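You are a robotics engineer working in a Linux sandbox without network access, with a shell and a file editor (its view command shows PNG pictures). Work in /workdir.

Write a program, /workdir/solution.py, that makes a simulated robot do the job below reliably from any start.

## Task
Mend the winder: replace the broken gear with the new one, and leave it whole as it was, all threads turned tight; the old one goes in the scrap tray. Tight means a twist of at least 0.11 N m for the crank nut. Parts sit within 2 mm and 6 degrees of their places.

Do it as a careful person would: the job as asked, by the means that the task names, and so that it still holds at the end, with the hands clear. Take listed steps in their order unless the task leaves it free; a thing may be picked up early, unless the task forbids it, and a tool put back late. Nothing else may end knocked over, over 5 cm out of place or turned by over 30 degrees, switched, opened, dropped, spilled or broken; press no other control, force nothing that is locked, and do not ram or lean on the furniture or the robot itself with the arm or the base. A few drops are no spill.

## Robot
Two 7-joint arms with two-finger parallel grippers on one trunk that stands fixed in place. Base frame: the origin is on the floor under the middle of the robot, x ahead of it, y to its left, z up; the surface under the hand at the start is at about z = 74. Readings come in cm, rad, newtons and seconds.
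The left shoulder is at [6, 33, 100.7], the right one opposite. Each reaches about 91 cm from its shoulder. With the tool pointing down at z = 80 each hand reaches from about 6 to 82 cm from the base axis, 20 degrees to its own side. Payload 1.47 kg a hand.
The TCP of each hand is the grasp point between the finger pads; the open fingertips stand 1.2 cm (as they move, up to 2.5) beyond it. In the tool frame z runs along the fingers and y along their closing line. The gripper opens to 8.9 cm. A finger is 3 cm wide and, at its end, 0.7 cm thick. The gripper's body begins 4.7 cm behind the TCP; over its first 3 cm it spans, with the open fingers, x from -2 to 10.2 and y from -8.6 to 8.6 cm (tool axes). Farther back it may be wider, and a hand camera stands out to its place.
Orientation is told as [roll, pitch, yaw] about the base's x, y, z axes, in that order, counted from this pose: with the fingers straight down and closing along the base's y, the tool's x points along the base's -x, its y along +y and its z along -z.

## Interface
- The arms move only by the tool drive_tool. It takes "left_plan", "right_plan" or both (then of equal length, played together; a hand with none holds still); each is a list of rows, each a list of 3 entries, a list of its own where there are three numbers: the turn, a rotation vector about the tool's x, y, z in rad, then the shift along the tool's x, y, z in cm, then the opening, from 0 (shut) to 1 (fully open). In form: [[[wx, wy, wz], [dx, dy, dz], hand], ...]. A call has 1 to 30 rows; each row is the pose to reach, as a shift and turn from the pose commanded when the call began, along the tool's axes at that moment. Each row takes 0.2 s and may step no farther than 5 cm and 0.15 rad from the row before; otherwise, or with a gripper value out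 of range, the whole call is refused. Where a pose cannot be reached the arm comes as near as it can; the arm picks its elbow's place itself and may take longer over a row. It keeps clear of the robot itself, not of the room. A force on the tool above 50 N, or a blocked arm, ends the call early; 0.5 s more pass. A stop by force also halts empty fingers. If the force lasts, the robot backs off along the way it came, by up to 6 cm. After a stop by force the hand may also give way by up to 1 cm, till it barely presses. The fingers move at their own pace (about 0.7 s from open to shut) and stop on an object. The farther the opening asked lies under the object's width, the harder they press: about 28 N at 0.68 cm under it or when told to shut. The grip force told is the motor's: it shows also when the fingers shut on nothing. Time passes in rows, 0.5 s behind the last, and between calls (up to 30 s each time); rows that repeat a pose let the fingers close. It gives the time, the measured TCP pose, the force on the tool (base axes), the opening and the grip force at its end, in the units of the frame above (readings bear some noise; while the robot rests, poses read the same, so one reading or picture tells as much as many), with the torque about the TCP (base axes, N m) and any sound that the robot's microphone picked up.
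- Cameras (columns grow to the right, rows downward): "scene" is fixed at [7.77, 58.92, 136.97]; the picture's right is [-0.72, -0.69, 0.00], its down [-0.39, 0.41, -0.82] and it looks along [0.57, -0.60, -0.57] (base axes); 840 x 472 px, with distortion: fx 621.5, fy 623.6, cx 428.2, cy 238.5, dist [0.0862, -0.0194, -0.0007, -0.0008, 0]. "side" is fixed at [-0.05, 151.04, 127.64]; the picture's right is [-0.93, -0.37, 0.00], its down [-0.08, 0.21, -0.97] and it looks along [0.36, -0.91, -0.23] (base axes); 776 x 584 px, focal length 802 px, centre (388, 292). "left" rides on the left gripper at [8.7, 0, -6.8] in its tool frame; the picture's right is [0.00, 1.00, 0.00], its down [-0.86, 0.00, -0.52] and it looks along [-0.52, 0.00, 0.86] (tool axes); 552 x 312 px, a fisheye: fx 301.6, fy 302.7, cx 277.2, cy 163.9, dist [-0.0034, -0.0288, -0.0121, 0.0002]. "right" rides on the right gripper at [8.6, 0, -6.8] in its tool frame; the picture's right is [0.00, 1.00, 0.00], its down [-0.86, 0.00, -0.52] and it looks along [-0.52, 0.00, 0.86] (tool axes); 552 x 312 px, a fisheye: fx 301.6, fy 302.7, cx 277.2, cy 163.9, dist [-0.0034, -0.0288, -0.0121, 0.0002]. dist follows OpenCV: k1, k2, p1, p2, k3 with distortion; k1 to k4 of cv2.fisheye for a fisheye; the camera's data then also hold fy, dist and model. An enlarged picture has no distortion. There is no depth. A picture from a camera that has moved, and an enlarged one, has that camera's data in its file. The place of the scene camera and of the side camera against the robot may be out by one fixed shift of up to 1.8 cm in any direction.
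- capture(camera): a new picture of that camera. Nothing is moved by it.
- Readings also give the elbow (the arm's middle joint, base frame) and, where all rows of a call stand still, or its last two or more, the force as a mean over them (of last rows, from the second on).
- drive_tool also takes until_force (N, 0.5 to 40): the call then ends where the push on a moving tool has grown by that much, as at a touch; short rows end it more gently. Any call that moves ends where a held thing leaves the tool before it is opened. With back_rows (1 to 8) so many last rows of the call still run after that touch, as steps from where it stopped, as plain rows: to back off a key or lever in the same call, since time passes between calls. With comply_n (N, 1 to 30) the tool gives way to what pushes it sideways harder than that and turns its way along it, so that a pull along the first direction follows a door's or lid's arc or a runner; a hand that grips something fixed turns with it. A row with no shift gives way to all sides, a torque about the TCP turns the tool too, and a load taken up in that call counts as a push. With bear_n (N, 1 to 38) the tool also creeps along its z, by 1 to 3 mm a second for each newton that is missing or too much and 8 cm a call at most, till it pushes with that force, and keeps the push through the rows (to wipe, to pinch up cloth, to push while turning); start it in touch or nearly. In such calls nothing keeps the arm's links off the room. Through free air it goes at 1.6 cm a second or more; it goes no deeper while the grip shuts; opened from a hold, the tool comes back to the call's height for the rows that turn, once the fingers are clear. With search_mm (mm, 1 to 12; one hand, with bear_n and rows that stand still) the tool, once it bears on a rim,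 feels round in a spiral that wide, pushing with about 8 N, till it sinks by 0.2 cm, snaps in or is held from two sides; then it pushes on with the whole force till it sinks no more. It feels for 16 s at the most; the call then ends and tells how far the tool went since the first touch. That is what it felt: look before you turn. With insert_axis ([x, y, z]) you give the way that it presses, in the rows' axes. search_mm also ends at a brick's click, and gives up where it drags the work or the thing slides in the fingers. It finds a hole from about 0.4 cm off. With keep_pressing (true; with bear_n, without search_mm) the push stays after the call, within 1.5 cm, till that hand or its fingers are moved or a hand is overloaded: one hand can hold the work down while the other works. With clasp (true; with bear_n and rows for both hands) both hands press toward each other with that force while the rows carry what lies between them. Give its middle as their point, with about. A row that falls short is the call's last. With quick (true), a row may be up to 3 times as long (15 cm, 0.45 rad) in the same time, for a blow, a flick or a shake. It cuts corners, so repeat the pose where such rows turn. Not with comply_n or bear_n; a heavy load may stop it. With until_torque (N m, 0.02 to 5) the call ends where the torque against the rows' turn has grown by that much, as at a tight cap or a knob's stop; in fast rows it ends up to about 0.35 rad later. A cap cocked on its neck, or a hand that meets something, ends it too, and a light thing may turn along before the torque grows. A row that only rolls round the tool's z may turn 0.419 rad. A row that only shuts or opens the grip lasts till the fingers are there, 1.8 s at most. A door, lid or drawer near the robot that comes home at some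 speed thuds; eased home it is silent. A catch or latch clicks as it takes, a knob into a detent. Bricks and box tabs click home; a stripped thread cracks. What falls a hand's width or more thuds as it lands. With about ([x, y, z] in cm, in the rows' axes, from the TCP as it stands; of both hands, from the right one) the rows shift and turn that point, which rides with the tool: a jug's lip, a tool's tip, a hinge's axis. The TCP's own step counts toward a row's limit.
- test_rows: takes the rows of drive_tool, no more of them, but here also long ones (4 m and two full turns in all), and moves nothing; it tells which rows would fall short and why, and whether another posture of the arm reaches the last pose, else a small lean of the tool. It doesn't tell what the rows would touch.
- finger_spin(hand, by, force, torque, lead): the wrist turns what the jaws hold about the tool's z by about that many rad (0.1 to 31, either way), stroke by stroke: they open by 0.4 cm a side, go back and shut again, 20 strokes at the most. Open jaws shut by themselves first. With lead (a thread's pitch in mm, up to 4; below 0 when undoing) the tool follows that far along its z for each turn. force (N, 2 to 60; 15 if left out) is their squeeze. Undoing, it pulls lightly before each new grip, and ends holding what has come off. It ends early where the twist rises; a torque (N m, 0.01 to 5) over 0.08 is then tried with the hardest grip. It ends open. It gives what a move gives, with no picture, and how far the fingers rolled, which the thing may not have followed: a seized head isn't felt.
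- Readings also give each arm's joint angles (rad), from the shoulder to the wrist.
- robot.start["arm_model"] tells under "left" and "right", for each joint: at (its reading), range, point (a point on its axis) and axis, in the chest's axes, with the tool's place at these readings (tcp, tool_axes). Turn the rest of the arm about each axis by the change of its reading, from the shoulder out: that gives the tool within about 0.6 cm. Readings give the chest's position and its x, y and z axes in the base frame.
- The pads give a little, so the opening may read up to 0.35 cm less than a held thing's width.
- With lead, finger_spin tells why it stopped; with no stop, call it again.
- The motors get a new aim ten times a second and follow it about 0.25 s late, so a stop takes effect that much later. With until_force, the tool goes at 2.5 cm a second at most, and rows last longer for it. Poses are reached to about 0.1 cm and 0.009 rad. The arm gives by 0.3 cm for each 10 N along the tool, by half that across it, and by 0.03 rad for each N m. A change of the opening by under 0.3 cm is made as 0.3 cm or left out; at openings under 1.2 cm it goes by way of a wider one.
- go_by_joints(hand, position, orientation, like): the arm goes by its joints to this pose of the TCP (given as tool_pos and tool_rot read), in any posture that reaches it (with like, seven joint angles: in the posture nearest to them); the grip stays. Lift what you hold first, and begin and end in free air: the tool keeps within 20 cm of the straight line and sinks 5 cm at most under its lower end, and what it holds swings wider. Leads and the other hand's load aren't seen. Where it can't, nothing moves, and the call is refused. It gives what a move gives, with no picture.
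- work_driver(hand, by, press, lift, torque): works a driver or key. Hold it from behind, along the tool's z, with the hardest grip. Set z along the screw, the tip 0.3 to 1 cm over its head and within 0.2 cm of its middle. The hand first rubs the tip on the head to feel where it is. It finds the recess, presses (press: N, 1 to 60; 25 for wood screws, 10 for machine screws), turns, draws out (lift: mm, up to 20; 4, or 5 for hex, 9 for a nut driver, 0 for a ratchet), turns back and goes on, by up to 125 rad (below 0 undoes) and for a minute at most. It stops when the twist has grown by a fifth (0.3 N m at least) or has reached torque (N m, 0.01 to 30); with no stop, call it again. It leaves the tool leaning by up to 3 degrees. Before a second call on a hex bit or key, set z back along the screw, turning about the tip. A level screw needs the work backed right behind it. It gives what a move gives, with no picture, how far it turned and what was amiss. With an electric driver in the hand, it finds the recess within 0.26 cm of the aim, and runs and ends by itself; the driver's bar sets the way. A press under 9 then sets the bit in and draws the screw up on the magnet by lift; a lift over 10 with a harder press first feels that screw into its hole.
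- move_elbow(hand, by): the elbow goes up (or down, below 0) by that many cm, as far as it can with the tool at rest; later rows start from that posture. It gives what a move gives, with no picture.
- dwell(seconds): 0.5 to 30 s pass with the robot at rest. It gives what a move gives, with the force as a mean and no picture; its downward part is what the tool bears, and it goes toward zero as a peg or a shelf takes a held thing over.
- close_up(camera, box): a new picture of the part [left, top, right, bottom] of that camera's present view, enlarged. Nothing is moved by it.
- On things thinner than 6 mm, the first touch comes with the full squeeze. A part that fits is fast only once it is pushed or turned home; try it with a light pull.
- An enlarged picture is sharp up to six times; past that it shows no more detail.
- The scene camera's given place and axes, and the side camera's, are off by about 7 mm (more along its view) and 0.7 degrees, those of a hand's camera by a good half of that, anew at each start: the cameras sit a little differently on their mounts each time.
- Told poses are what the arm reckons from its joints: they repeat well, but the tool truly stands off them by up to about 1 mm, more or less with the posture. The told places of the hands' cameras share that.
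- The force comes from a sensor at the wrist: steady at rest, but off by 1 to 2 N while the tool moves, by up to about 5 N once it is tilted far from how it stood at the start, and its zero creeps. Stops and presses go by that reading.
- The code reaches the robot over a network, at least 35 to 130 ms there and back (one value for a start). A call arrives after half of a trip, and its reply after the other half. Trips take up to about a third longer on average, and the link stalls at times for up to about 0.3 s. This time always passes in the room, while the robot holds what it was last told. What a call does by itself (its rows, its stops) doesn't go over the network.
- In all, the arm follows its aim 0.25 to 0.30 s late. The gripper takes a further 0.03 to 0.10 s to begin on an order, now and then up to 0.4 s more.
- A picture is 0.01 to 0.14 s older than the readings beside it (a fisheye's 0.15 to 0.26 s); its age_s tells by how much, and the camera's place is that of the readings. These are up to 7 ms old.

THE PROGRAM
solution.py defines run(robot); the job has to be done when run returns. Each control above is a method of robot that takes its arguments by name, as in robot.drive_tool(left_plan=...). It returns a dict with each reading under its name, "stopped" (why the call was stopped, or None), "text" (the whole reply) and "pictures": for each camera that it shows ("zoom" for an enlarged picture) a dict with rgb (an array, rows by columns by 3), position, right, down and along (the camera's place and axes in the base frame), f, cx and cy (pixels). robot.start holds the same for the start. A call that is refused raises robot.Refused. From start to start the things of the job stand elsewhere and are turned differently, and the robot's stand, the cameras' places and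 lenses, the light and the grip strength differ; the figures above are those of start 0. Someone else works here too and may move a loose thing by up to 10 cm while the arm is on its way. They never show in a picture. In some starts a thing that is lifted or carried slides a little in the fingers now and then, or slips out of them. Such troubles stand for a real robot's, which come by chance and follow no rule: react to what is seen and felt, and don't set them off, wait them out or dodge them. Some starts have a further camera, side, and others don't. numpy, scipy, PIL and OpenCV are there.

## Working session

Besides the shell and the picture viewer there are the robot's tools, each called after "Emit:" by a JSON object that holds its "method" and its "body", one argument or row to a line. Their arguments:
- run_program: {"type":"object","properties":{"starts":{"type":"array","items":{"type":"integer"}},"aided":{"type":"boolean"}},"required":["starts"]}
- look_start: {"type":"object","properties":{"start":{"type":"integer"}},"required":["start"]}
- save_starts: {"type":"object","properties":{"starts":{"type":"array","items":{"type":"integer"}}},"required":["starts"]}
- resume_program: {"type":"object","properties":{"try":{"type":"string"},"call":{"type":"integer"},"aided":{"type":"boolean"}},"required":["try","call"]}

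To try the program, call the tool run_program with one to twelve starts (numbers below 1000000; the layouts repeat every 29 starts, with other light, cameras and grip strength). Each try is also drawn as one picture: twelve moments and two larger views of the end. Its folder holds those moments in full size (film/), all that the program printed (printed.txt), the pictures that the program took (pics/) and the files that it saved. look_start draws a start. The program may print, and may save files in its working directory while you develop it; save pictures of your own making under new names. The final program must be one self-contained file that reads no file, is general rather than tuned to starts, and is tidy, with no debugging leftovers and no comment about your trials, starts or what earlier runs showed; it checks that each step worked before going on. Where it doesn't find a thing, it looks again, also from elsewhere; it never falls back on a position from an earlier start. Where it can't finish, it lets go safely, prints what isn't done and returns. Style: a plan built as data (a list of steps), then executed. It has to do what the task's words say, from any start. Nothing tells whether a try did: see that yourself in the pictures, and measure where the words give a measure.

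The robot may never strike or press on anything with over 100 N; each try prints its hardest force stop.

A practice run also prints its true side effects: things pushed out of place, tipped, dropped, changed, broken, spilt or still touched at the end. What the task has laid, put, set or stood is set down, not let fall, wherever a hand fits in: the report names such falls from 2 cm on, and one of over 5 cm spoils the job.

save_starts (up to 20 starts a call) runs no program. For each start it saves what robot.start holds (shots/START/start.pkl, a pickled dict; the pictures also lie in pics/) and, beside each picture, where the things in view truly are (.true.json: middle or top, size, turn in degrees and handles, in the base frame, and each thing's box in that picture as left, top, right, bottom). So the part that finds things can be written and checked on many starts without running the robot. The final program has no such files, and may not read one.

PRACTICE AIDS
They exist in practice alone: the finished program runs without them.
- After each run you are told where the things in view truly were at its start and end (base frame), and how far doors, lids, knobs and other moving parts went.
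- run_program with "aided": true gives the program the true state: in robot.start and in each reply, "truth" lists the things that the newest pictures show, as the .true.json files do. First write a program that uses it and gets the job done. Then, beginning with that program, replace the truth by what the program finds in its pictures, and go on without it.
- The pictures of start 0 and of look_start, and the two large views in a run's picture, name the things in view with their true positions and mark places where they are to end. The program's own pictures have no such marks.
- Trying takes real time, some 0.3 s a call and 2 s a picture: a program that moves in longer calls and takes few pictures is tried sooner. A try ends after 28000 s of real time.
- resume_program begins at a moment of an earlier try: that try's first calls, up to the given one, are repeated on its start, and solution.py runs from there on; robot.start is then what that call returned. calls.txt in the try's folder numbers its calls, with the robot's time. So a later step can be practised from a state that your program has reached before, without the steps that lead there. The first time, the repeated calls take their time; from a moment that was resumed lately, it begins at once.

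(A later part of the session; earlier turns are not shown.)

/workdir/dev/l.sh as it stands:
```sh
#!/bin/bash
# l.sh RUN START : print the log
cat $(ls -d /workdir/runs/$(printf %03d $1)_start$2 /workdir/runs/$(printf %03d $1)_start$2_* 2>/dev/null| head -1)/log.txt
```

Emit:
{"method": "run_program", "body": {
  "starts": [2023,2024,2025,2026,2027,2028,2029,2030,2031,2032,2033,2034]
}}

```text
start 2023: the program ran to its end; ended at 838 s after 243 calls; force stops 0; side effects: none; picture: runs/072_start2023/film.png
truly, at the start (base frame, cm): winder base middle [64.3, 9.9, 80.1], turned -103.0 degrees; new gear middle [68.6, -23.2, 76.4], turned 152.0 degrees; gear guard middle [64.1, 8.8, 78.8], turned -103.0 degrees; winder crank middle [62.8, 3.4, 80.7], turned -103.0 degrees; winding cone middle [65.4, 14.5, 83.3], turned -103.0 degrees; crank nut middle [63.2, 5.1, 80.9], turned -103.0 degrees; broken gear middle [63.2, 5.1, 78.3], turned -103.0 degrees; scrap tray top [55.0, -13.8, 75.2], turned -7.0 degrees; scrap tray middle [55.0, -13.8, 75.8], turned -97.0 degrees; winder parts board middle [62.9, 6.7, 74.4], turned -97.0 degrees
truly, at the end (base frame, cm): winder base middle [64.3, 9.9, 80.1], turned -104.0 degrees; new gear middle [63.1, 5.1, 78.3], turned 166.0 degrees; gear guard middle [64.0, 8.8, 78.8], turned -104.0 degrees; winder crank middle [62.8, 3.4, 80.7], turned -104.0 degrees; winding cone middle [65.4, 14.5, 83.3], turned -103.0 degrees; crank nut middle [63.1, 5.1, 80.9], turned 161.0 degrees; broken gear middle [55.2, -13.8, 76.8], turned -103.0 degrees; scrap tray top [55.0, -13.8, 75.2], turned -7.0 degrees; lavender soap middle [62.0, 60.0, 75.0], turned -95.0 degrees; folded jumper middle [45.4, 75.5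, 78.3], turned -89.0 degrees; cedar ring middle [63.0, 68.0, 74.8], turned 90.0 degrees; folded jumper middle [46.0, 76.3, 75.8], turned -91.0 degrees; scrap tray middle [55.0, -13.8, 75.8], turned -97.0 degrees; woollens tray middle [43.5, 78.5, 75.1], turned -90.0 degrees
calls 243 pictures 54 t 838 real 1556

start 2024: the program ran to its end; ended at 869 s after 236 calls; force stops 0; side effects: none; picture: runs/072_start2024/film.png
truly, at the start (base frame, cm): winder base middle [59.5, 20.6, 80.1], turned -80.0 degrees; new gear middle [67.4, -10.1, 76.4], turned 32.0 degrees; gear guard middle [59.7, 19.5, 78.8], turned -80.0 degrees; winder crank middle [60.6, 13.9, 80.7], turned -80.0 degrees; winding cone middle [58.7, 25.2, 83.3], turned -80.0 degrees; crank nut middle [60.3, 15.7, 80.9], turned -80.0 degrees; broken gear middle [60.3, 15.7, 78.3], turned -80.0 degrees; scrap tray top [48.6, -4.2, 75.2], turned -109.0 degrees; scrap tray middle [48.6, -4.2, 75.8], turned 161.0 degrees; winder parts board middle [58.8, 9.1, 74.4], turned -92.0 degrees; lavender soap middle [57.0, 65.0, 75.0], turned -95.0 degrees; cedar ring middle [58.0, 73.0, 74.8], turned 90.0 degrees; folded jumper middle [40.4, 80.5, 78.3], turned -89.0 degrees; folded jumper middle [41.0, 81.3, 75.8], turned -91.0 degrees
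truly, at the end (base frame, cm): winder base middle [59.5, 20.6, 80.1], turned -81.0 degrees; new gear middle [60.3, 15.8, 78.3], turned 7.0 degrees; gear guard middle [59.6, 19.5, 78.8], turned -81.0 degrees; winder crank middle [60.4, 14.0, 80.7], turned -83.0 degrees; winding cone middle [58.7, 25.2, 83.3], turned -80.0 degrees; crank nut middle [60.3, 15.7, 80.9], turned -70.0 degrees; broken gear middle [48.6, -4.2, 76.8], turned -80.0 degrees; scrap tray top [48.6, -4.2, 75.2], turned -109.0 degrees; lavender soap middle [57.0, 65.0, 75.0], turned -95.0 degrees; cedar ring middle [58.0, 73.0, 74.8], turned 90.0 degrees; folded jumper middle [40.4, 80.5, 78.3], turned -89.0 degrees; folded jumper middle [41.0, 81.3, 75.8], turned -91.0 degrees
calls 236 pictures 53 t 869 real 1735

start 2025: the program ran to its end; ended at 852 s after 241 calls; force stops 0; side effects: none; picture: runs/072_start2025/film.png
truly, at the start (base frame, cm): winder base middle [55.9, 8.9, 80.1], turned -97.0 degrees; new gear middle [61.8, -19.7, 76.4], turned 36.0 degrees; gear guard middle [55.8, 7.7, 78.8], turned -97.0 degrees; winder crank middle [55.1, 2.2, 80.7], turned -97.0 degrees; winding cone middle [56.5, 13.5, 83.3], turned -97.0 degrees; crank nut middle [55.3, 4.0, 80.9], turned -97.0 degrees; broken gear middle [55.3, 4.0, 78.3], turned -97.0 degrees; scrap tray top [47.9, -11.5, 75.2], turned -95.0 degrees; scrap tray middle [47.9, -11.5, 75.8], turned 175.0 degrees; winder parts board middle [57.9, 0.3, 74.4], turned -89.0 degrees; lavender soap middle [57.0, 55.0, 75.0], turned -95.0 degrees; cedar ring middle [58.0, 63.0, 74.8], turned 90.0 degrees
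truly, at the end (base frame, cm): winder base middle [55.8, 8.9, 80.1], turned -98.0 degrees; new gear middle [55.2, 4.0, 78.3], turned -7.0 degrees; gear guard middle [55.6, 7.7, 78.8], turned -98.0 degrees; winder crank middle [55.0, 2.2, 80.7], turned -97.0 degrees; winding cone middle [56.5, 13.5, 83.3], turned -97.0 degrees; crank nut middle [55.1, 4.0, 80.9], turned 61.0 degrees; broken gear middle [47.9, -11.5, 76.8], turned -97.0 degrees; scrap tray top [47.9, -11.5, 75.2], turned -96.0 degrees; lavender soap middle [57.0, 55.0, 75.0], turned -95.0 degrees; cedar ring middle [58.0, 63.0, 74.8], turned 90.0 degrees; folded jumper middle [40.4, 70.5, 78.3], turned -89.0 degrees; folded jumper middle [41.0, 71.3, 75.8], turned -91.0 degrees; woollens tray middle [38.5, 73.5, 75.1], turned -90.0 degrees; scrap tray middle [47.9, -11.5, 75.8], turned 174.0 degrees
calls 241 pictures 53 t 852 real 1630

start 2026: the program ran to its end; ended at 843 s after 239 calls; force stops 0; side effects: none; picture: runs/072_start2026/film.png
truly, at the start (base frame, cm): winder base middle [54.4, 1.0, 80.1], turned -75.0 degrees; new gear middle [69.8, -21.3, 76.4], turned -128.0 degrees; gear guard middle [54.6, -0.1, 78.8], turned -75.0 degrees; winder crank middle [56.1, -5.5, 80.7], turned -75.0 degrees; winding cone middle [53.2, 5.5, 83.3], turned -75.0 degrees; crank nut middle [55.6, -3.8, 80.9], turned -75.0 degrees; broken gear middle [55.6, -3.8, 78.3], turned -75.0 degrees; scrap tray top [54.0, -18.4, 75.2], turned 4.0 degrees; scrap tray middle [54.0, -18.4, 75.8], turned -86.0 degrees; winder parts board middle [58.0, 3.2, 74.4], turned -86.0 degrees
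truly, at the end (base frame, cm): winder base middle [54.4, 0.9, 80.1], turned -75.0 degrees; new gear middle [55.6, -3.8, 78.3], turned -165.0 degrees; gear guard middle [54.7, -0.1, 78.8], turned -75.0 degrees; winder crank middle [56.1, -5.5, 80.7], turned -75.0 degrees; winding cone middle [53.2, 5.5, 83.3], turned -76.0 degrees; crank nut middle [55.6, -3.8, 80.9], turned -69.0 degrees; broken gear middle [54.0, -18.3, 76.8], turned -75.0 degrees; scrap tray top [54.0, -18.4, 75.2], turned 4.0 degrees; lavender soap middle [57.0, 65.0, 75.0], turned -95.0 degrees; scrap tray middle [54.0, -18.4, 75.8], turned -86.0 degrees; cedar ring middle [58.0, 73.0, 74.8], turned 90.0 degrees; folded jumper middle [40.4, 80.5, 78.3], turned -89.0 degrees; folded jumper middle [41.0, 81.3, 75.8], turned -91.0 degrees
calls 239 pictures 57 t 843 real 1608

start 2027: the program ran to its end; ended at 898 s after 259 calls; force stops 0; side effects: none; picture: runs/072_start2027/film.png
truly, at the start (base frame, cm): winder base middle [60.0, 21.3, 80.1], turned -86.0 degrees; new gear middle [70.9, -16.3, 76.3], turned 176.0 degrees; gear guard middle [60.0, 20.2, 78.8], turned -86.0 degrees; winder crank middle [60.5, 14.6, 80.7], turned -86.0 degrees; winding cone middle [59.6, 26.0, 83.3], turned -86.0 degrees; crank nut middle [60.3, 16.4, 80.9], turned -86.0 degrees; broken gear middle [60.3, 16.4, 78.3], turned -86.0 degrees; scrap tray top [65.7, 0.9, 75.2], turned 78.0 degrees; scrap tray middle [65.7, 0.9, 75.8], turned -12.0 degrees; winder parts board middle [59.1, 12.5, 74.4], turned -93.0 degrees; winder leaflet middle [86.3, 14.2, 87.3], turned -88.0 degrees
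truly, at the end (base frame, cm): winder base middle [59.9, 21.3, 80.1], turned -86.0 degrees; new gear middle [60.3, 16.4, 78.3], turned -176.0 degrees; gear guard middle [60.0, 20.2, 78.8], turned -86.0 degrees; winder crank middle [60.5, 14.6, 80.7], turned -86.0 degrees; winding cone middle [59.6, 26.0, 83.3], turned -85.0 degrees; crank nut middle [60.3, 16.4, 80.9], turned 11.0 degrees; broken gear middle [65.7, 0.9, 76.8], turned -86.0 degrees; scrap tray top [65.7, 0.9, 75.2], turned 78.0 degrees; lavender soap middle [57.0, 70.0, 75.0], turned -95.0 degrees; cedar ring middle [58.0, 78.0, 74.8], turned 90.0 degrees; winder parts board middle [59.1, 12.5, 74.4], turned -93.0 degrees
calls 259 pictures 59 t 898 real 1600

start 2028: the program ran to its end; ended at 949 s after 266 calls; force stops 0; side effects: none; picture: runs/072_start2028/film.png
truly, at the start (base frame, cm): winder base middle [72.1, 13.9, 80.1], turned -99.0 degrees; new gear middle [78.8, -11.1, 76.4], turned 92.0 degrees; gear guard middle [71.9, 12.8, 78.8], turned -99.0 degrees; winder crank middle [71.0, 7.2, 80.7], turned -99.0 degrees; winding cone middle [72.8, 18.5, 83.3], turned -99.0 degrees; crank nut middle [71.3, 9.0, 80.9], turned -99.0 degrees; broken gear middle [71.3, 9.0, 78.3], turned -99.0 degrees; scrap tray top [62.6, -6.2, 75.2], turned -1.0 degrees; scrap tray middle [62.6, -6.2, 75.8], turned -91.0 degrees; winder parts board middle [68.3, 14.9, 74.4], turned -91.0 degrees
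truly, at the end (base frame, cm): winder base middle [71.8, 13.9, 80.1], turned -101.0 degrees; new gear middle [70.9, 9.0, 78.3], turned 80.0 degrees; gear guard middle [71.6, 12.7, 78.8], turned -101.0 degrees; winder crank middle [70.5, 7.3, 80.7], turned -100.0 degrees; winding cone middle [72.6, 18.4, 83.3], turned -100.0 degrees; crank nut middle [70.9, 9.0, 80.9], turned 71.0 degrees; broken gear middle [62.5, -6.2, 76.8], turned -99.0 degrees; scrap tray top [62.6, -6.2, 75.2], turned -1.0 degrees; lavender soap middle [67.0, 70.0, 75.0], turned -95.0 degrees
calls 266 pictures 57 t 949 real 1840

start 2029: the program ran to its end; ended at 1381 s after 310 calls; force stops 0; side effects: none; picture: runs/072_start2029/film.png
truly, at the start (base frame, cm): winder base middle [58.6, 3.5, 80.1], turned -87.0 degrees; new gear middle [64.9, -16.4, 76.4], turned 70.0 degrees; spindle pinion middle [58.3, 8.2, 78.3], turned -87.0 degrees; gear guard middle [58.6, 2.4, 78.8], turned -87.0 degrees; winder crank middle [58.9, -3.2, 80.7], turned -87.0 degrees; winding cone middle [58.3, 8.2, 83.3], turned -87.0 degrees; crank nut middle [58.8, -1.4, 80.9], turned -87.0 degrees; broken gear middle [58.8, -1.4, 78.3], turned -87.0 degrees; scrap tray top [50.7, -14.1, 75.2], turned -7.0 degrees; scrap tray middle [50.7, -14.1, 75.8], turned -97.0 degrees; winder parts board middle [58.5, 6.3, 74.4], turned -97.0 degrees
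truly, at the end (base frame, cm): winder base middle [58.5, 3.5, 80.1], turned -87.0 degrees; new gear middle [58.8, -1.4, 78.3], turned 93.0 degrees; spindle pinion middle [58.3, 8.2, 78.3], turned -87.0 degrees; gear guard middle [58.6, 2.3, 78.8], turned -87.0 degrees; winder crank middle [58.9, -3.3, 80.7], turned -87.0 degrees; winding cone middle [58.3, 8.1, 83.3], turned -88.0 degrees; crank nut middle [58.8, -1.4, 80.9], turned -5.0 degrees; broken gear middle [50.7, -14.1, 76.8], turned -87.0 degrees; scrap tray top [50.7, -14.1, 75.2], turned -7.0 degrees; lavender soap middle [57.0, 65.0, 75.0], turned -95.0 degrees; scrap tray middle [50.7, -14.1, 75.8], turned -97.0 degrees; cedar ring middle [58.0, 73.0, 74.8], turned 90.0 degrees; folded jumper middle [40.4, 80.5, 78.3], turned -89.0 degrees; folded jumper middle [41.0, 81.3, 75.8], turned -91.0 degrees
the guard is not where it was; looking again
calls 310 pictures 87 t 1380 real 2406

start 2030: the program ran to its end; ended at 923 s after 253 calls; force stops 0; side effects: none; picture: runs/072_start2030/film.png
truly, at the start (base frame, cm): winder base middle [60.4, 18.4, 80.1], turned -119.0 degrees; new gear middle [64.1, -11.7, 76.4], turned -112.0 degrees; gear guard middle [59.8, 17.5, 78.8], turned -119.0 degrees; winder crank middle [57.1, 12.6, 80.7], turned -119.0 degrees; winding cone middle [62.7, 22.5, 83.3], turned -119.0 degrees; crank nut middle [57.9, 14.2, 80.9], turned -119.0 degrees; broken gear middle [57.9, 14.2, 78.3], turned -119.0 degrees; scrap tray top [52.2, -2.5, 75.2], turned -4.0 degrees; scrap tray middle [52.2, -2.5, 75.8], turned -94.0 degrees; winder parts board middle [58.9, 18.3, 74.4], turned -94.0 degrees
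truly, at the end (base frame, cm): winder base middle [60.3, 18.4, 80.1], turned -120.0 degrees; new gear middle [57.8, 14.2, 78.3], turned -118.0 degrees; gear guard middle [59.8, 17.4, 78.8], turned -120.0 degrees; winder crank middle [57.0, 12.6, 80.7], turned -118.0 degrees; winding cone middle [62.6, 22.5, 83.3], turned -122.0 degrees; crank nut middle [57.8, 14.2, 80.9], turned 113.0 degrees; broken gear middle [52.1, -2.5, 76.8], turned -119.0 degrees; scrap tray top [52.2, -2.5, 75.2], turned -4.0 degrees; lavender soap middle [57.0, 70.0, 75.0], turned -95.0 degrees; winder parts board middle [58.9, 18.3, 74.4], turned -94.0 degrees; cedar ring middle [58.0, 78.0, 74.8], turned 90.0 degrees
the broken gear slipped out of the left hand; looking again
calls 253 pictures 58 t 923 real 1784

start 2031: the program ran to its end; ended at 1441 s after 429 calls; force stops 0; side effects: none; picture: runs/072_start2031/film.png
truly, at the start (base frame, cm): winder base middle [63.8, 19.9, 80.1], turned -93.0 degrees; new gear middle [71.1, -14.5, 76.4], turned 44.0 degrees; gear guard middle [63.7, 18.8, 78.8], turned -93.0 degrees; winder crank middle [63.4, 13.2, 80.7], turned -93.0 degrees; winding cone middle [64.0, 24.6, 83.3], turned -93.0 degrees; crank nut middle [63.5, 15.0, 80.9], turned -93.0 degrees; broken gear middle [63.5, 15.0, 78.3], turned -93.0 degrees; scrap tray top [52.7, -1.8, 75.2], turned 9.0 degrees; scrap tray middle [52.7, -1.8, 75.8], turned -81.0 degrees; winder parts board middle [59.4, 18.7, 74.4], turned -90.0 degrees; lavender soap middle [57.0, 70.0, 75.0], turned -95.0 degrees; cedar ring middle [58.0, 78.0, 74.8], turned 90.0 degrees
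truly, at the end (base frame, cm): winder base middle [63.8, 19.9, 80.1], turned -94.0 degrees; new gear middle [63.5, 15.1, 78.3], turned 179.0 degrees; gear guard middle [63.8, 18.8, 78.8], turned -93.0 degrees; winder crank middle [63.5, 13.2, 80.7], turned -91.0 degrees; winding cone middle [64.1, 24.6, 83.3], turned -77.0 degrees; crank nut middle [63.5, 15.0, 80.9], turned 108.0 degrees; broken gear middle [52.7, -1.9, 76.8], turned -93.0 degrees; scrap tray top [52.7, -1.8, 75.2], turned 9.0 degrees; lavender soap middle [57.0, 70.0, 75.0], turned -95.0 degrees; winder parts board middle [59.4, 18.7, 74.4], turned -90.0 degrees; cedar ring middle [58.0, 78.0, 74.8], turned 90.0 degrees
the cone slipped out of the left hand; looking again
the fingers met something above the cone; looking again
no hand can stand the cone up; looking again
calls 429 pictures 106 t 1441 real 2662

start 2032: the program ran to its end; ended at 913 s after 252 calls; force stops 0; side effects: none; picture: runs/072_start2032/film.png
truly, at the start (base frame, cm): winder base middle [55.1, 20.2, 80.1], turned -91.0 degrees; new gear middle [69.5, -6.9, 76.4], turned 95.0 degrees; gear guard middle [55.1, 19.0, 78.8], turned -91.0 degrees; winder crank middle [55.0, 13.4, 80.7], turned -91.0 degrees; winding cone middle [55.2, 24.8, 83.3], turned -91.0 degrees; crank nut middle [55.0, 15.2, 80.9], turned -91.0 degrees; broken gear middle [55.0, 15.2, 78.3], turned -91.0 degrees; scrap tray top [56.0, 0.2, 75.2], turned 71.0 degrees; scrap tray middle [56.0, 0.2, 75.8], turned -19.0 degrees; winder parts board middle [58.3, 11.6, 74.4], turned -89.0 degrees; lavender soap middle [57.0, 65.0, 75.0], turned -95.0 degrees
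truly, at the end (base frame, cm): winder base middle [55.0, 20.1, 80.1], turned -91.0 degrees; new gear middle [54.9, 15.1, 78.3], turned 87.0 degrees; gear guard middle [55.0, 18.9, 78.8], turned -91.0 degrees; winder crank middle [54.8, 13.3, 80.7], turned -93.0 degrees; winding cone middle [55.2, 24.7, 83.3], turned -92.0 degrees; crank nut middle [54.9, 15.2, 80.9], turned -159.0 degrees; broken gear middle [56.1, 0.3, 76.8], turned -91.0 degrees; scrap tray top [56.0, 0.3, 75.2], turned 71.0 degrees; lavender soap middle [57.0, 65.0, 75.0], turned -95.0 degrees; cedar ring middle [58.0, 73.0, 74.8], turned 90.0 degrees; folded jumper middle [40.4, 80.5, 78.3], turned -89.0 degrees; folded jumper middle [41.0, 81.3, 75.8], turned -91.0 degrees; winder parts board middle [58.3, 11.6, 74.4], turned -89.0 degrees
the fingers did not close on the guard; looking again
calls 252 pictures 57 t 913 real 1762

start 2033: the program ran to its end; ended at 874 s after 245 calls; force stops 0; side effects: none; picture: runs/072_start2033/film.png
truly, at the start (base frame, cm): winder base middle [58.0, 12.2, 80.1], turned -68.0 degrees; new gear middle [63.3, -22.7, 76.4], turned -25.0 degrees; gear guard middle [58.5, 11.1, 78.8], turned -68.0 degrees; winder crank middle [60.6, 5.9, 80.7], turned -68.0 degrees; winding cone middle [56.3, 16.5, 83.3], turned -68.0 degrees; crank nut middle [59.9, 7.6, 80.9], turned -68.0 degrees; broken gear middle [59.9, 7.6, 78.3], turned -68.0 degrees; scrap tray top [51.2, -14.0, 75.2], turned -4.0 degrees; scrap tray middle [51.2, -14.0, 75.8], turned -94.0 degrees; winder parts board middle [58.1, 6.7, 74.4], turned -94.0 degrees
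truly, at the end (base frame, cm): winder base middle [57.7, 12.0, 80.1], turned -69.0 degrees; new gear middle [59.5, 7.4, 78.3], turned -66.0 degrees; gear guard middle [58.1, 10.9, 78.8], turned -68.0 degrees; winder crank middle [60.1, 5.7, 80.7], turned -66.0 degrees; winding cone middle [55.9, 16.4, 83.3], turned -68.0 degrees; crank nut middle [59.5, 7.4, 80.9], turned -60.0 degrees; broken gear middle [51.3, -14.0, 76.8], turned -68.0 degrees; scrap tray top [51.2, -14.0, 75.2], turned -4.0 degrees; lavender soap middle [57.0, 60.0, 75.0], turned -95.0 degrees; cedar ring middle [58.0, 68.0, 74.8], turned 90.0 degrees; folded jumper middle [40.4, 75.5, 78.3], turned -89.0 degrees; folded jumper middle [41.0, 76.3, 75.8], turned -91.0 degrees; scrap tray middle [51.2, -14.0, 75.8], turned -94.0 degrees; woollens tray middle [38.5, 78.5, 75.1], turned -90.0 degrees
calls 245 pictures 54 t 874 real 1679

start 2034: the program ran to its end; ended at 880 s after 247 calls; force stops 0; side effects: none; picture: runs/072_start2034/film.png
truly, at the start (base frame, cm): winder base middle [61.8, 10.5, 80.1], turned -75.0 degrees; new gear middle [70.9, -32.3, 76.4], turned -132.0 degrees; gear guard middle [62.1, 9.4, 78.8], turned -75.0 degrees; winder crank middle [63.5, 3.9, 80.7], turned -75.0 degrees; winding cone middle [60.6, 15.0, 83.3], turned -75.0 degrees; crank nut middle [63.1, 5.7, 80.9], turned -75.0 degrees; broken gear middle [63.1, 5.7, 78.3], turned -75.0 degrees; scrap tray top [65.9, -14.9, 75.2], turned -50.0 degrees; scrap tray middle [65.9, -14.9, 75.8], turned -140.0 degrees; winder parts board middle [63.4, -3.7, 74.4], turned -90.0 degrees
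truly, at the end (base frame, cm): winder base middle [61.8, 10.4, 80.1], turned -76.0 degrees; new gear middle [63.0, 5.6, 78.3], turned -75.0 degrees; gear guard middle [62.0, 9.3, 78.8], turned -76.0 degrees; winder crank middle [63.4, 3.9, 80.7], turned -75.0 degrees; winding cone middle [60.7, 14.9, 83.3], turned -76.0 degrees; crank nut middle [63.0, 5.6, 80.9], turned -69.0 degrees; broken gear middle [65.9, -14.6, 76.8], turned -75.0 degrees; scrap tray top [65.9, -14.9, 75.2], turned -50.0 degrees; folded jumper middle [45.4, 65.5, 78.3], turned -89.0 degrees; lavender soap middle [62.0, 50.0, 75.0], turned -95.0 degrees; folded jumper middle [46.0, 66.3, 75.8], turned -91.0 degrees; cedar ring middle [63.0, 58.0, 74.8], turned 90.0 degrees; woollens tray middle [43.5, 68.5, 75.1], turned -90.0 degrees; scrap tray middle [65.9, -14.9, 75.8], turned -140.0 degrees
calls 247 pictures 54 t 880 real 1670
```

```bash
cd /workdir && awk 'length>120' src/*.py | head; cat dev/build.sh; ls runs | tail -5; ls src; ls bak
```

```text
#!/bin/bash
cd /workdir
cat src/[a-z]_*.py > /tmp/final.py
if [ "$1" = final ]; then cp /tmp/final.py solution.py; else cat /tmp/final.py dev/debug.py $1 > solution.py; fi
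python -c "import ast;ast.parse(open('solution.py').read())"; wc -l /tmp/final.py
072_start2030
072_start2031
072_start2032
072_start2033
072_start2034
a_geometry.py
b_parts.py
c_vision.py
d_hand.py
e_bench.py
f_job.py
solution_final1.py
src_023
src_025
src_026
src_028
src_029
src_034
src_040
src_047
src_051
src_055
src_final1
```

```bash
cd /workdir && dev/l.sh 072 2031 2>/dev/null | grep -v "fit in sightings" | cut -c1-200 | tail -70
```

```text
(no output)
```

```bash
cd /workdir && cat dev/l.sh; ls runs/072_start2031; grep -v "fit in sightings" runs/072_start2031/printed.txt | cut -c1-180 | tail -90
```

```text
#!/bin/bash
# l.sh RUN START : print the log
cat $(ls -d /workdir/runs/$(printf %03d $1)_start$2 /workdir/runs/$(printf %03d $1)_start$2_* 2>/dev/null| head -1)/log.txt
calls.txt
film
film.png
log.txt
o000_survey.jpg
o001_winder.jpg
o002_winder.jpg
o003_winder.jpg
o004_winder.jpg
o005_calibrate.jpg
o005_winder.jpg
o006_scraptray.jpg
o007_sight.jpg
o009_sight.jpg
o010_sight.jpg
o011_newgear.jpg
o012_newgear.jpg
o013_newgear.jpg
o014_calibrate.jpg
o014_newgear.jpg
o015_sight.jpg
o016_sight.jpg
o017_sight.jpg
o018_sight.jpg
o019_sight.jpg
o020_sight.jpg
o021_sight.jpg
o022_sight.jpg
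o023_sight.jpg
o024_sight.jpg
o025_sight.jpg
o026_sight.jpg
o027_sight.jpg
o029_newgear.jpg
o029_sight.jpg
o029_sightings.jpg
o030_winder.jpg
o031_see_held.jpg
o032_cone.jpg
o033_winder.jpg
o034_see_held.jpg
o035_nut.jpg
o036_winder.jpg
o037_see_held.jpg
o038_crank.jpg
o039_winder.jpg
o040_see_held.jpg
o041_guard.jpg
o042_winder.jpg
o043_scraptray.jpg
o043_see_held.jpg
o044_brokengear.jpg
o045_study_wheels.jpg
o045_winder.jpg
o046_newgear.jpg
o047_newgear.jpg
o048_newgear.jpg
o049_calibrate.jpg
o049_newgear.jpg
o050_newgear.jpg
o051_see_held.jpg
o052_newgear.jpg
o053_newgear.jpg
o054_see_held.jpg
o054_winder.jpg
o056_newgear.jpg
o056_winder.jpg
o057_guard.jpg
o058_see_held.jpg
o058_winder.jpg
o060_guard.jpg
o060_winder.jpg
o061_crank.jpg
o062_see_held.jpg
o062_winder.jpg
o063_see_held.jpg
o063_winder.jpg
o065_crank.jpg
o065_winder.jpg
o066_nut.jpg
o067_see_held.jpg
o067_winder.jpg
o068_see_held.jpg
o070_nut.jpg
o070_winder.jpg
o071_cone.jpg
o072_see_held.jpg
o073_see_held.jpg
o074_see_held.jpg
o074_winder.jpg
o075_see_held.jpg
o076_see_held.jpg
o076_winder.jpg
o077_see_held.jpg
o078_sight.jpg
o080_cone.jpg
o080_sight.jpg
o080_sightings.jpg
o081_cone.jpg
o082_sight.jpg
o084_cone.jpg
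o084_sight.jpg
o084_sightings.jpg
o085_sight.jpg
o087_cone.jpg
o087_sight.jpg
o087_sightings.jpg
o088_cone.jpg
o089_see_held.jpg
o090_sight.jpg
o092_cone.jpg
o092_sight.jpg
o092_sightings.jpg
o093_cone.jpg
o094_see_held.jpg
o095_sight.jpg
o097_cone.jpg
o097_sight.jpg
o097_sightings.jpg
o098_cone.jpg
o099_see_held.jpg
o099_winder.jpg
o100_see_held.jpg
o100_winder.jpg
o101_see_held.jpg
o102_see_held.jpg
o102_winder.jpg
o104_cone.jpg
o104_winder.jpg
o106_crank.jpg
o106_winder.jpg
pics
printed.txt
solution.py
state_112.pkl
state_128.pkl
state_145.pkl
state_162.pkl
state_164.pkl
state_215.pkl
state_233.pkl
state_256.pkl
state_281.pkl
state_424.pkl
state_70.pkl
state_87.pkl
v001.pkl
v002.pkl
v003.pkl
v004.pkl
v005.pkl
v006.pkl
v007.pkl
v008.pkl
v009.pkl
v010.pkl
v011.pkl
v012.pkl
v013.pkl
v014.pkl
v015.pkl
v016.pkl
v017.pkl
v018.pkl
v019.pkl
v020.pkl
v021.pkl
v022.pkl
v023.pkl
v024.pkl
v025.pkl
v026.pkl
v027.pkl
v028.pkl
v029.pkl
v030.pkl
v031.pkl
v032.pkl
v033.pkl
v034.pkl
v035.pkl
v036.pkl
v037.pkl
v038.pkl
v039.pkl
v040.pkl
v041.pkl
v042.pkl
v043.pkl
v044.pkl
v045.pkl
v046.pkl
v047.pkl
v048.pkl
v049.pkl
v050.pkl
v051.pkl
v052.pkl
v053.pkl
v054.pkl
v055.pkl
v056.pkl
v057.pkl
v058.pkl
v059.pkl
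v060.pkl
v061.pkl
v062.pkl
v063.pkl
v064.pkl
v065.pkl
v066.pkl
v067.pkl
v068.pkl
v069.pkl
v070.pkl
v071.pkl
v072.pkl
v073.pkl
v074.pkl
v075.pkl
v076.pkl
v077.pkl
v078.pkl
v079.pkl
v080.pkl
v081.pkl
v082.pkl
v083.pkl
v084.pkl
v085.pkl
v086.pkl
v087.pkl
v088.pkl
v089.pkl
v090.pkl
v091.pkl
v092.pkl
v093.pkl
v094.pkl
v095.pkl
v096.pkl
v097.pkl
v098.pkl
v099.pkl
v100.pkl
v101.pkl
v102.pkl
v103.pkl
v104.pkl
v105.pkl
v106.pkl
the cone slipped out of the left hand; looking again
the fingers met something above the cone; looking again
no hand can stand the cone up; looking again
calls 429 pictures 106 t 1441 real 2662
```

```bash
cd /workdir && grep -v "fit in sightings" runs/072_start2031/log.txt | cut -c1-170 | tail -110 | head -100
```

```text
[371  1275]      fit cone v[91, 92] (False,) score 0.63 n666 free [48.86 30.12 78.64] y118.0 t105.3 0.2s
[371  1275]   = cone [48.86 30.12 78.64] y118.0 t105.3 seat [16.3   0.07  1.84]
[371  1275]  = cone [48.86 30.12 78.64] y118.0 t105.3 seat [16.3   0.07  1.84]
[371  1275]  stand_up cone
[371  1275]   approach left cone 
[372  1286]    . l drive 1  -> [52.26, 35.34, 92.21] [0.004, 0.0, -1.44] F [0.3, -1.3, -0.5] T [0.18, 0.04, -0.02] o 6.04 J [0.1, 0.0, -0.1, 2.1, 0.0, 1.0, 1.6]  
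[373  1290]    . l drive 17  -> [56.16, 33.94, 82.35] [0.0, -0.497, -2.658] F [0.1, -1.6, -0.3] T [0.18, 0.04, -0.12] o 6.04 J [-0.1, 0.6, -0.0, 1.5, 0.2, 1.4, 0.3]  
[374  1290]    fit cone v[93] (False,) score 0.75 n307 free [48.69 30.04 78.64] y117.7 t105.5 0.1s
[375  1291]    . l drive 1  -> [55.77, 33.68, 81.47] [0.0, -0.497, -2.658] F [0.2, -1.6, -0.5] T [0.18, 0.06, -0.12] o 6.04 J [-0.1, 0.6, -0.0, 1.6, 0.2, 1.4, 0.3]  
[376  1294]    . l drive 10 {'until_force': 5} -> [54.25, 32.95, 78.42] [0.0, -0.497, -2.658] F [0.4, -1.4, -0.6] T [0.15, 0.1, -0.12] o 6.04 J [-0.1, 0.6, -0.0, 1.7, 0.2
[377  1295]   . l drive 1  -> [54.26, 32.94, 78.44] [0.002, -0.499, -2.657] F [0.4, -1.8, 0.0] T [0.13, 0.13, -0.12] o 3.8 J [-0.1, 0.6, -0.0, 1.7, 0.2, 1.3, 0.3]  
[377  1295]   lift left cone
[378  1296]    . l drive 3 {'until_force': 9} -> [54.24, 32.96, 79.43] [0.0, -0.497, -2.658] F [-0.2, -1.7, -1.5] T [0.18, 0.04, -0.13] o 3.8 J [-0.1, 0.6, -0.0, 1.7, 0.2
[378  1296]   lay left 
[378  1296]    carry left 
[379  1299]     . l drive 9  -> [59.07, 34.56, 82.08] [0.0, 0.252, -2.847] F [0.3, -1.1, -0.9] T [0.15, 0.03, 0.03] o 3.8 J [0.1, 0.3, -0.1, 2.2, -0.1, 0.4, 0.4]  
[380  1302]     . l drive 12 {'until_force': 5} -> [65.04, 36.56, 82.62] [-0.004, 1.196, -3.086] F [1.3, -1.2, -1.1] T [0.05, 0.01, 0.16] o 3.8 J [0.5, 0.9, -0.7, 2.3, -0
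[380  1302]    see_held left
[381  1302]     fit in see_held v[94] score 0.60 n173 [65.66 36.56 76.52] y93.7 t8.1 sigma 0.002 5s
[381  1302]    = cone [65.66 36.56 76.52] y93.7 t8.1 seat [12.12 -2.06  0.14]
[382  1308]    . l drive 1  -> [64.95, 36.58, 82.62] [-0.004, 1.196, -3.086] F [1.5, -1.1, -1.3] T [0.05, 0.01, 0.15] o 3.8 J [0.5, 0.9, -0.7, 2.3, -0.1, -1.2, 0.5]  
[383  1309]    . l drive 2 {'until_force': 4} -> [64.95, 36.58, 81.87] [-0.004, 1.196, -3.086] F [1.0, -1.2, -1.3] T [0.06, -0.04, 0.18] o 3.8 J [0.5, 0.9, -0.7, 2.3, -0.
[384  1312]    . l drive 11 {'until_force': 2.5} -> [64.97, 36.6, 81.21] [-0.004, 1.197, -3.086] F [1.5, -1.1, -0.6] T [0.06, -0.07, 0.16] o 3.8 J [0.5, 1.0, -0.6, 2.3, -
[384  1312]    release left cone
[385  1313]     . l drive 1  -> [64.97, 36.6, 81.21] [-0.004, 1.197, -3.086] F [1.0, -1.2, -0.9] T [0.06, -0.05, 0.17] o 5.97 J [0.5, 1.0, -0.6, 2.3, -0.1, -1.2, 0.5]  
[386  1314]     . l drive 6  -> [64.05, 36.53, 85.04] [-0.004, 1.196, -3.086] F [1.2, -1.6, -0.7] T [0.08, -0.02, 0.22] o 5.97 J [0.5, 0.8, -0.7, 2.4, -0.1, -1.1, 0.5]  
[386  1314]    = cone [65.60 36.61 75.11] y93.7 t8.0 seat [12.15 -3.47  0.14]
[386  1314]  review cone
[386  1314]   locate cone
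[386  1314]    hunt cone
[387  1318]     . l drive 14  -> [71.64, 36.95, 93.25] [0.003, -0.002, -3.086] F [0.5, -1.0, 0.0] T [0.13, 0.07, -0.02] o 6.0 J [-0.4, 0.8, 0.6, 1.1, -0.4, 1.4, 0.2]  
[388  1319]     . l drive 1  -> [71.63, 36.97, 93.2] [0.003, -0.002, -3.086] F [0.0, -0.9, 0.1] T [0.11, 0.0, -0.02] o 8.87 J [-0.4, 0.8, 0.6, 1.1, -0.4, 1.4, 0.2]  
[389  1319]     sight cone v[95] [65.85 36.62 75.99] 5s 0.72 [65.29 36.69 75.03] y102.7 t0.7 next 0.43/t33 0.34/t28 0.33/t90 0.31/t91 0.29
[389  1319]     examine cone
[390  1326]      . l drive 4  -> [68.99, 36.96, 93.72] [0.003, -0.002, -3.086] F [0.6, -1.4, 0.0] T [0.2, 0.09, 0.0] o 8.87 J [-0.5, 0.7, 0.7, 1.3, -0.4, 1.3, 0.2]  
[392  1329]      . l drive 13  -> [66.12, 40.37, 93.79] [0.002, 0.0, -1.777] F [0.2, -1.3, -0.5] T [0.18, 0.02, -0.02] o 8.87 J [-0.5, 0.5, 0.4, 1.5, -0.2, 1.2, 1.4]  
[393  1329]      sight cone v[96, 97] [65.31 36.7  79.77] 10s 0.76 [65.20 36.71 74.90] y-0.0 t0.1 next 0.38/t24 0.41/t99 0.34/t26 0.34/t26 0.33
[393  1329]      fit cone v[96, 97] (False,) score 0.73 n668 flat [65.19 36.69 74.81] y-0.0 t0.0 0.3s
[393  1329]   = cone [65.19 36.69 74.81] y-0.0 t0.0 seat [12.19 -3.77  0.  ]
[393  1329]  = cone [65.19 36.69 74.81] y-0.0 t0.0 seat [12.19 -3.77  0.  ]
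[393  1329]  choose_grasp cone 
[393  1329]  approach left cone 
[394  1341]   . l drive 1  -> [66.12, 40.37, 93.79] [0.002, 0.0, -1.777] F [0.1, -1.1, -0.3] T [0.14, 0.02, -0.02] o 6.0 J [-0.5, 0.5, 0.4, 1.5, -0.2, 1.2, 1.4]  
[395  1343]   . l drive 5  -> [65.19, 36.7, 87.2] [-0.003, 0.0, -1.571] F [0.3, -1.0, -0.4] T [0.13, 0.05, -0.03] o 6.0 J [-0.4, 0.5, 0.4, 1.6, -0.2, 1.0, 1.7]  
[396  1343]   fit cone v[98] (False,) score 0.76 n319 flat [65.21 36.72 74.78] y-0.0 t0.0 0.2s
[397  1344]   . l drive 1  -> [65.22, 36.69, 86.21] [-0.003, 0.0, -1.571] F [-0.1, -1.4, 0.0] T [0.18, -0.01, -0.02] o 6.0 J [-0.4, 0.6, 0.4, 1.6, -0.2, 1.0, 1.7]  
[398  1347]   . l drive 11 {'until_force': 5} -> [65.22, 36.71, 82.61] [-0.003, 0.0, -1.571] F [-0.1, -0.8, 0.0] T [0.11, -0.01, -0.02] o 6.0 J [-0.4, 0.6, 0.4, 1.7, -0.3
[399  1348]  . l drive 1  -> [65.23, 36.7, 82.63] [-0.003, 0.0, -1.571] F [0.0, -0.9, -0.1] T [0.12, -0.01, -0.02] o 3.59 J [-0.4, 0.6, 0.4, 1.7, -0.3, 0.9, 1.7]  
[399  1348]  lift left cone
[400  1349]   . l drive 3 {'until_force': 9} -> [65.21, 36.69, 83.7] [-0.003, 0.0, -1.571] F [0.1, -1.2, -0.9] T [0.15, 0.03, -0.03] o 3.59 J [-0.4, 0.6, 0.4, 1.7, -0.3, 
[400  1349]  insert left
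[400  1349]   line_up left
[400  1349]    carry left 
[401  1352]     . l drive 9  -> [64.49, 28.64, 94.03] [0.002, 0.003, -1.614] F [-0.1, -1.0, -0.6] T [0.12, 0.0, -0.01] o 3.51 J [-0.3, 0.4, 0.4, 1.6, -0.2, 1.2, 1.7]  
[402  1357]     . l drive 6 {'until_force': 5} -> [64.17, 24.49, 88.6] [0.002, 0.003, -1.632] F [0.5, -1.3, -0.3] T [0.18, 0.08, -0.01] o 3.51 J [-0.2, 0.5, 0.5, 1.6, -0.
[402  1357]    see_held left winder
[403  1357]     fit in see_held v[99] score 0.58 n267 [64.23 24.45 80.33] y-3.5 t0.2 sigma 0.002 5s
[403  1357]     fit winder v[99] (False,) score 0.85 n295 flat [63.55 14.94 74.78] y-93.8 t0.0 0.6s
[403  1357]    = cone [64.23 24.45 80.33] y-3.5 t0.2 seat [0.07 1.77 0.  ]
[404  1363]    . l drive 1  -> [64.2, 24.61, 89.01] [0.002, 0.003, -1.632] F [-0.3, -1.1, -1.0] T [0.14, -0.03, -0.01] o 3.51 J [-0.2, 0.5, 0.5, 1.6, -0.3, 1.1, 1.8]  
[405  1364]    . l drive 1  -> [64.2, 24.6, 88.99] [0.002, 0.003, -1.632] F [-0.3, -1.1, -1.1] T [0.15, -0.03, -0.01] o 3.51 J [-0.2, 0.5, 0.5, 1.6, -0.3, 1.1, 1.8]  
[405  1364]    see_held left winder
[406  1364]     fit in see_held v[100] score 0.58 n267 [64.26 24.56 80.71] y-3.5 t0.2 sigma 0.002 5s
[406  1364]     fit winder v[100] (False,) score 0.80 n280 flat [63.57 14.99 74.78] y-93.7 t0.0 0.6s
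[406  1364]    = cone [64.26 24.56 80.71] y-3.5 t0.2 seat [0.07 2.15 0.  ]
[407  1370]    . l drive 3 {'until_force': 3} -> [64.13, 24.67, 88.62] [-0.002, -0.005, -1.64] F [0.4, -1.2, -1.2] T [0.16, 0.07, -0.02] o 3.51 J [-0.2, 0.5, 0.5, 1.6, -0
[408  1372]   . l drive 16 {'until_force': 3} -> [64.19, 24.61, 88.27] [0.0, -0.005, -1.64] F [0.4, -1.3, -0.1] T [0.2, 0.02, -0.02] o 3.51 J [-0.2, 0.5, 0.5, 1.6, -0.3, 
[409  1389]   . l drive 1 {'bear_n': 5, 'search_mm': 2, 'insert_axis': [0.0021921595435938123, 0.00037900461127570367, 0.999997525392958]} -> [64.23, 24.52, 88.17] [0.002
[410  1390]   . l drive 13 {'until_force': 3} -> [64.2, 24.53, 88.17] [0.002, 0.0, -1.639] F [0.5, -1.1, 0.7] T [0.16, -0.03, -0.01] o 3.51 J [-0.2, 0.5, 0.4, 1.7, -0.2, 
[411  1407]   . l drive 1 {'bear_n': 5, 'search_mm': 2, 'insert_axis': [-0.0, -0.0019999986666669333, 0.9999980000006667]} -> [64.36, 24.46, 88.08] [-0.002, -0.002, -1.65
[412  1409]   . l drive 12 {'until_force': 3} -> [64.26, 24.36, 88.1] [0.002, 0.0, -1.639] F [0.8, -1.1, 1.3] T [0.16, 0.08, -0.02] o 3.51 J [-0.2, 0.5, 0.4, 1.6, -0.2, 1
[412  1409]   see_held left
[413  1409]    fit in see_held v[101] score 0.65 n253 [64.30 24.34 79.98] y-3.9 t0.1 sigma 0.002 0s
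[413  1409]   = cone [64.30 24.34 79.98] y-3.9 t0.1 seat [0.24 1.42 0.  ]
[413  1409]   lift left cone
[414  1410]    . l drive 3 {'until_force': 9} -> [64.19, 24.31, 88.89] [0.002, 0.0, -1.637] F [0.5, -1.1, -0.8] T [0.15, 0.09, -0.01] o 3.51 J [-0.2, 0.5, 0.4, 1.6, -0.2,
[414  1410]   line_up left
[414  1410]    carry left 
[415  1412]     . l drive 7 {'until_force': 5} -> [64.04, 24.56, 88.91] [0.005, 0.0, -2.149] F [0.4, -1.0, -0.6] T [0.13, 0.07, -0.01] o 3.51 J [-0.2, 0.5, 0.5, 1.7, -0.2
[415  1412]    see_held left winder
[416  1412]     fit in see_held v[102] score 0.57 n262 [64.08 24.53 80.81] y-3.1 t0.0 sigma 0.002 4s
[416  1412]     fit winder v[102] (False,) score 0.90 n419 flat [63.53 14.99 74.79] y-93.7 t0.0 0.6s
[416  1412]    = cone [64.08 24.53 80.81] y-3.1 t0.0 seat [0.07 2.24 0.  ]
[417  1418]    . l drive 3 {'until_force': 3} -> [64.06, 24.55, 88.37] [0.005, -0.002, -2.149] F [0.1, -1.1, -0.2] T [0.14, 0.02, -0.01] o 3.51 J [-0.2, 0.5, 0.4, 1.7, -0
[418  1422]   . l drive 15 {'until_force': 3} -> [64.07, 24.52, 86.71] [0.005, 0.0, -2.149] F [0.3, -1.4, 0.3] T [0.21, 0.04, -0.01] o 3.51 J [-0.2, 0.5, 0.4, 1.7, -0.3, 
[418  1422]   release left cone
[419  1423]    . l drive 1  -> [64.07, 24.52, 86.71] [0.005, 0.0, -2.149] F [0.2, -1.3, 0.2] T [0.19, 0.04, -0.01] o 6.04 J [-0.2, 0.5, 0.4, 1.7, -0.3, 1.0, 1.3]  
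[420  1424]    . l drive 5  -> [64.08, 24.5, 91.17] [0.005, 0.0, -2.149] F [0.0, -1.0, -0.3] T [0.14, 0.0, -0.02] o 6.04 J [-0.2, 0.5, 0.4, 1.6, -0.2, 1.1, 1.3]  
[420  1424]   = cone [64.11 24.49 78.61] y-3.1 t0.0 seat [0.07 0.04 0.  ]
[420  1424]  review cone
[421  1426]   . l drive 5  -> [65.85, 22.87, 94.2] [0.005, 0.0, -2.149] F [0.2, -0.8, -0.1] T [0.11, 0.04, -0.01] o 6.04 J [-0.2, 0.5, 0.4, 1.5, -0.2, 1.2, 1.3]  
[423  1429]   . l drive 13  -> [61.16, 22.5, 94.16] [0.0, -0.001, -0.841] F [0.4, -1.4, 0.0] T [0.2, 0.07, -0.02] o 6.04 J [-0.0, 0.3, 0.2, 1.7, -0.1, 1.1, 2.5]  
[424  1429]   fit winder v[103, 104] (False,) score 0.67 n2175 flat [63.55 15.01 74.77] y-93.7 t0.0 1.3s
[424  1429]   fit cone v[103, 104] (False,) score 0.64 n660 free [64.13 24.54 78.63] y-3.1 t0.0 0.5s
[424  1429]  = cone [64.13 24.54 78.63] y-3.1 t0.0 seat [0.05 0.09 0.  ]
[424  1429] carry_out  crank
[424  1429]  review crank
[424  1429]  = crank [63.56 15.05 78.55] y-93.0 t3.8 seat [ 0.03 -0.    0.07]
[424  1429]  carry_out  cone
[424  1429]   review cone
```

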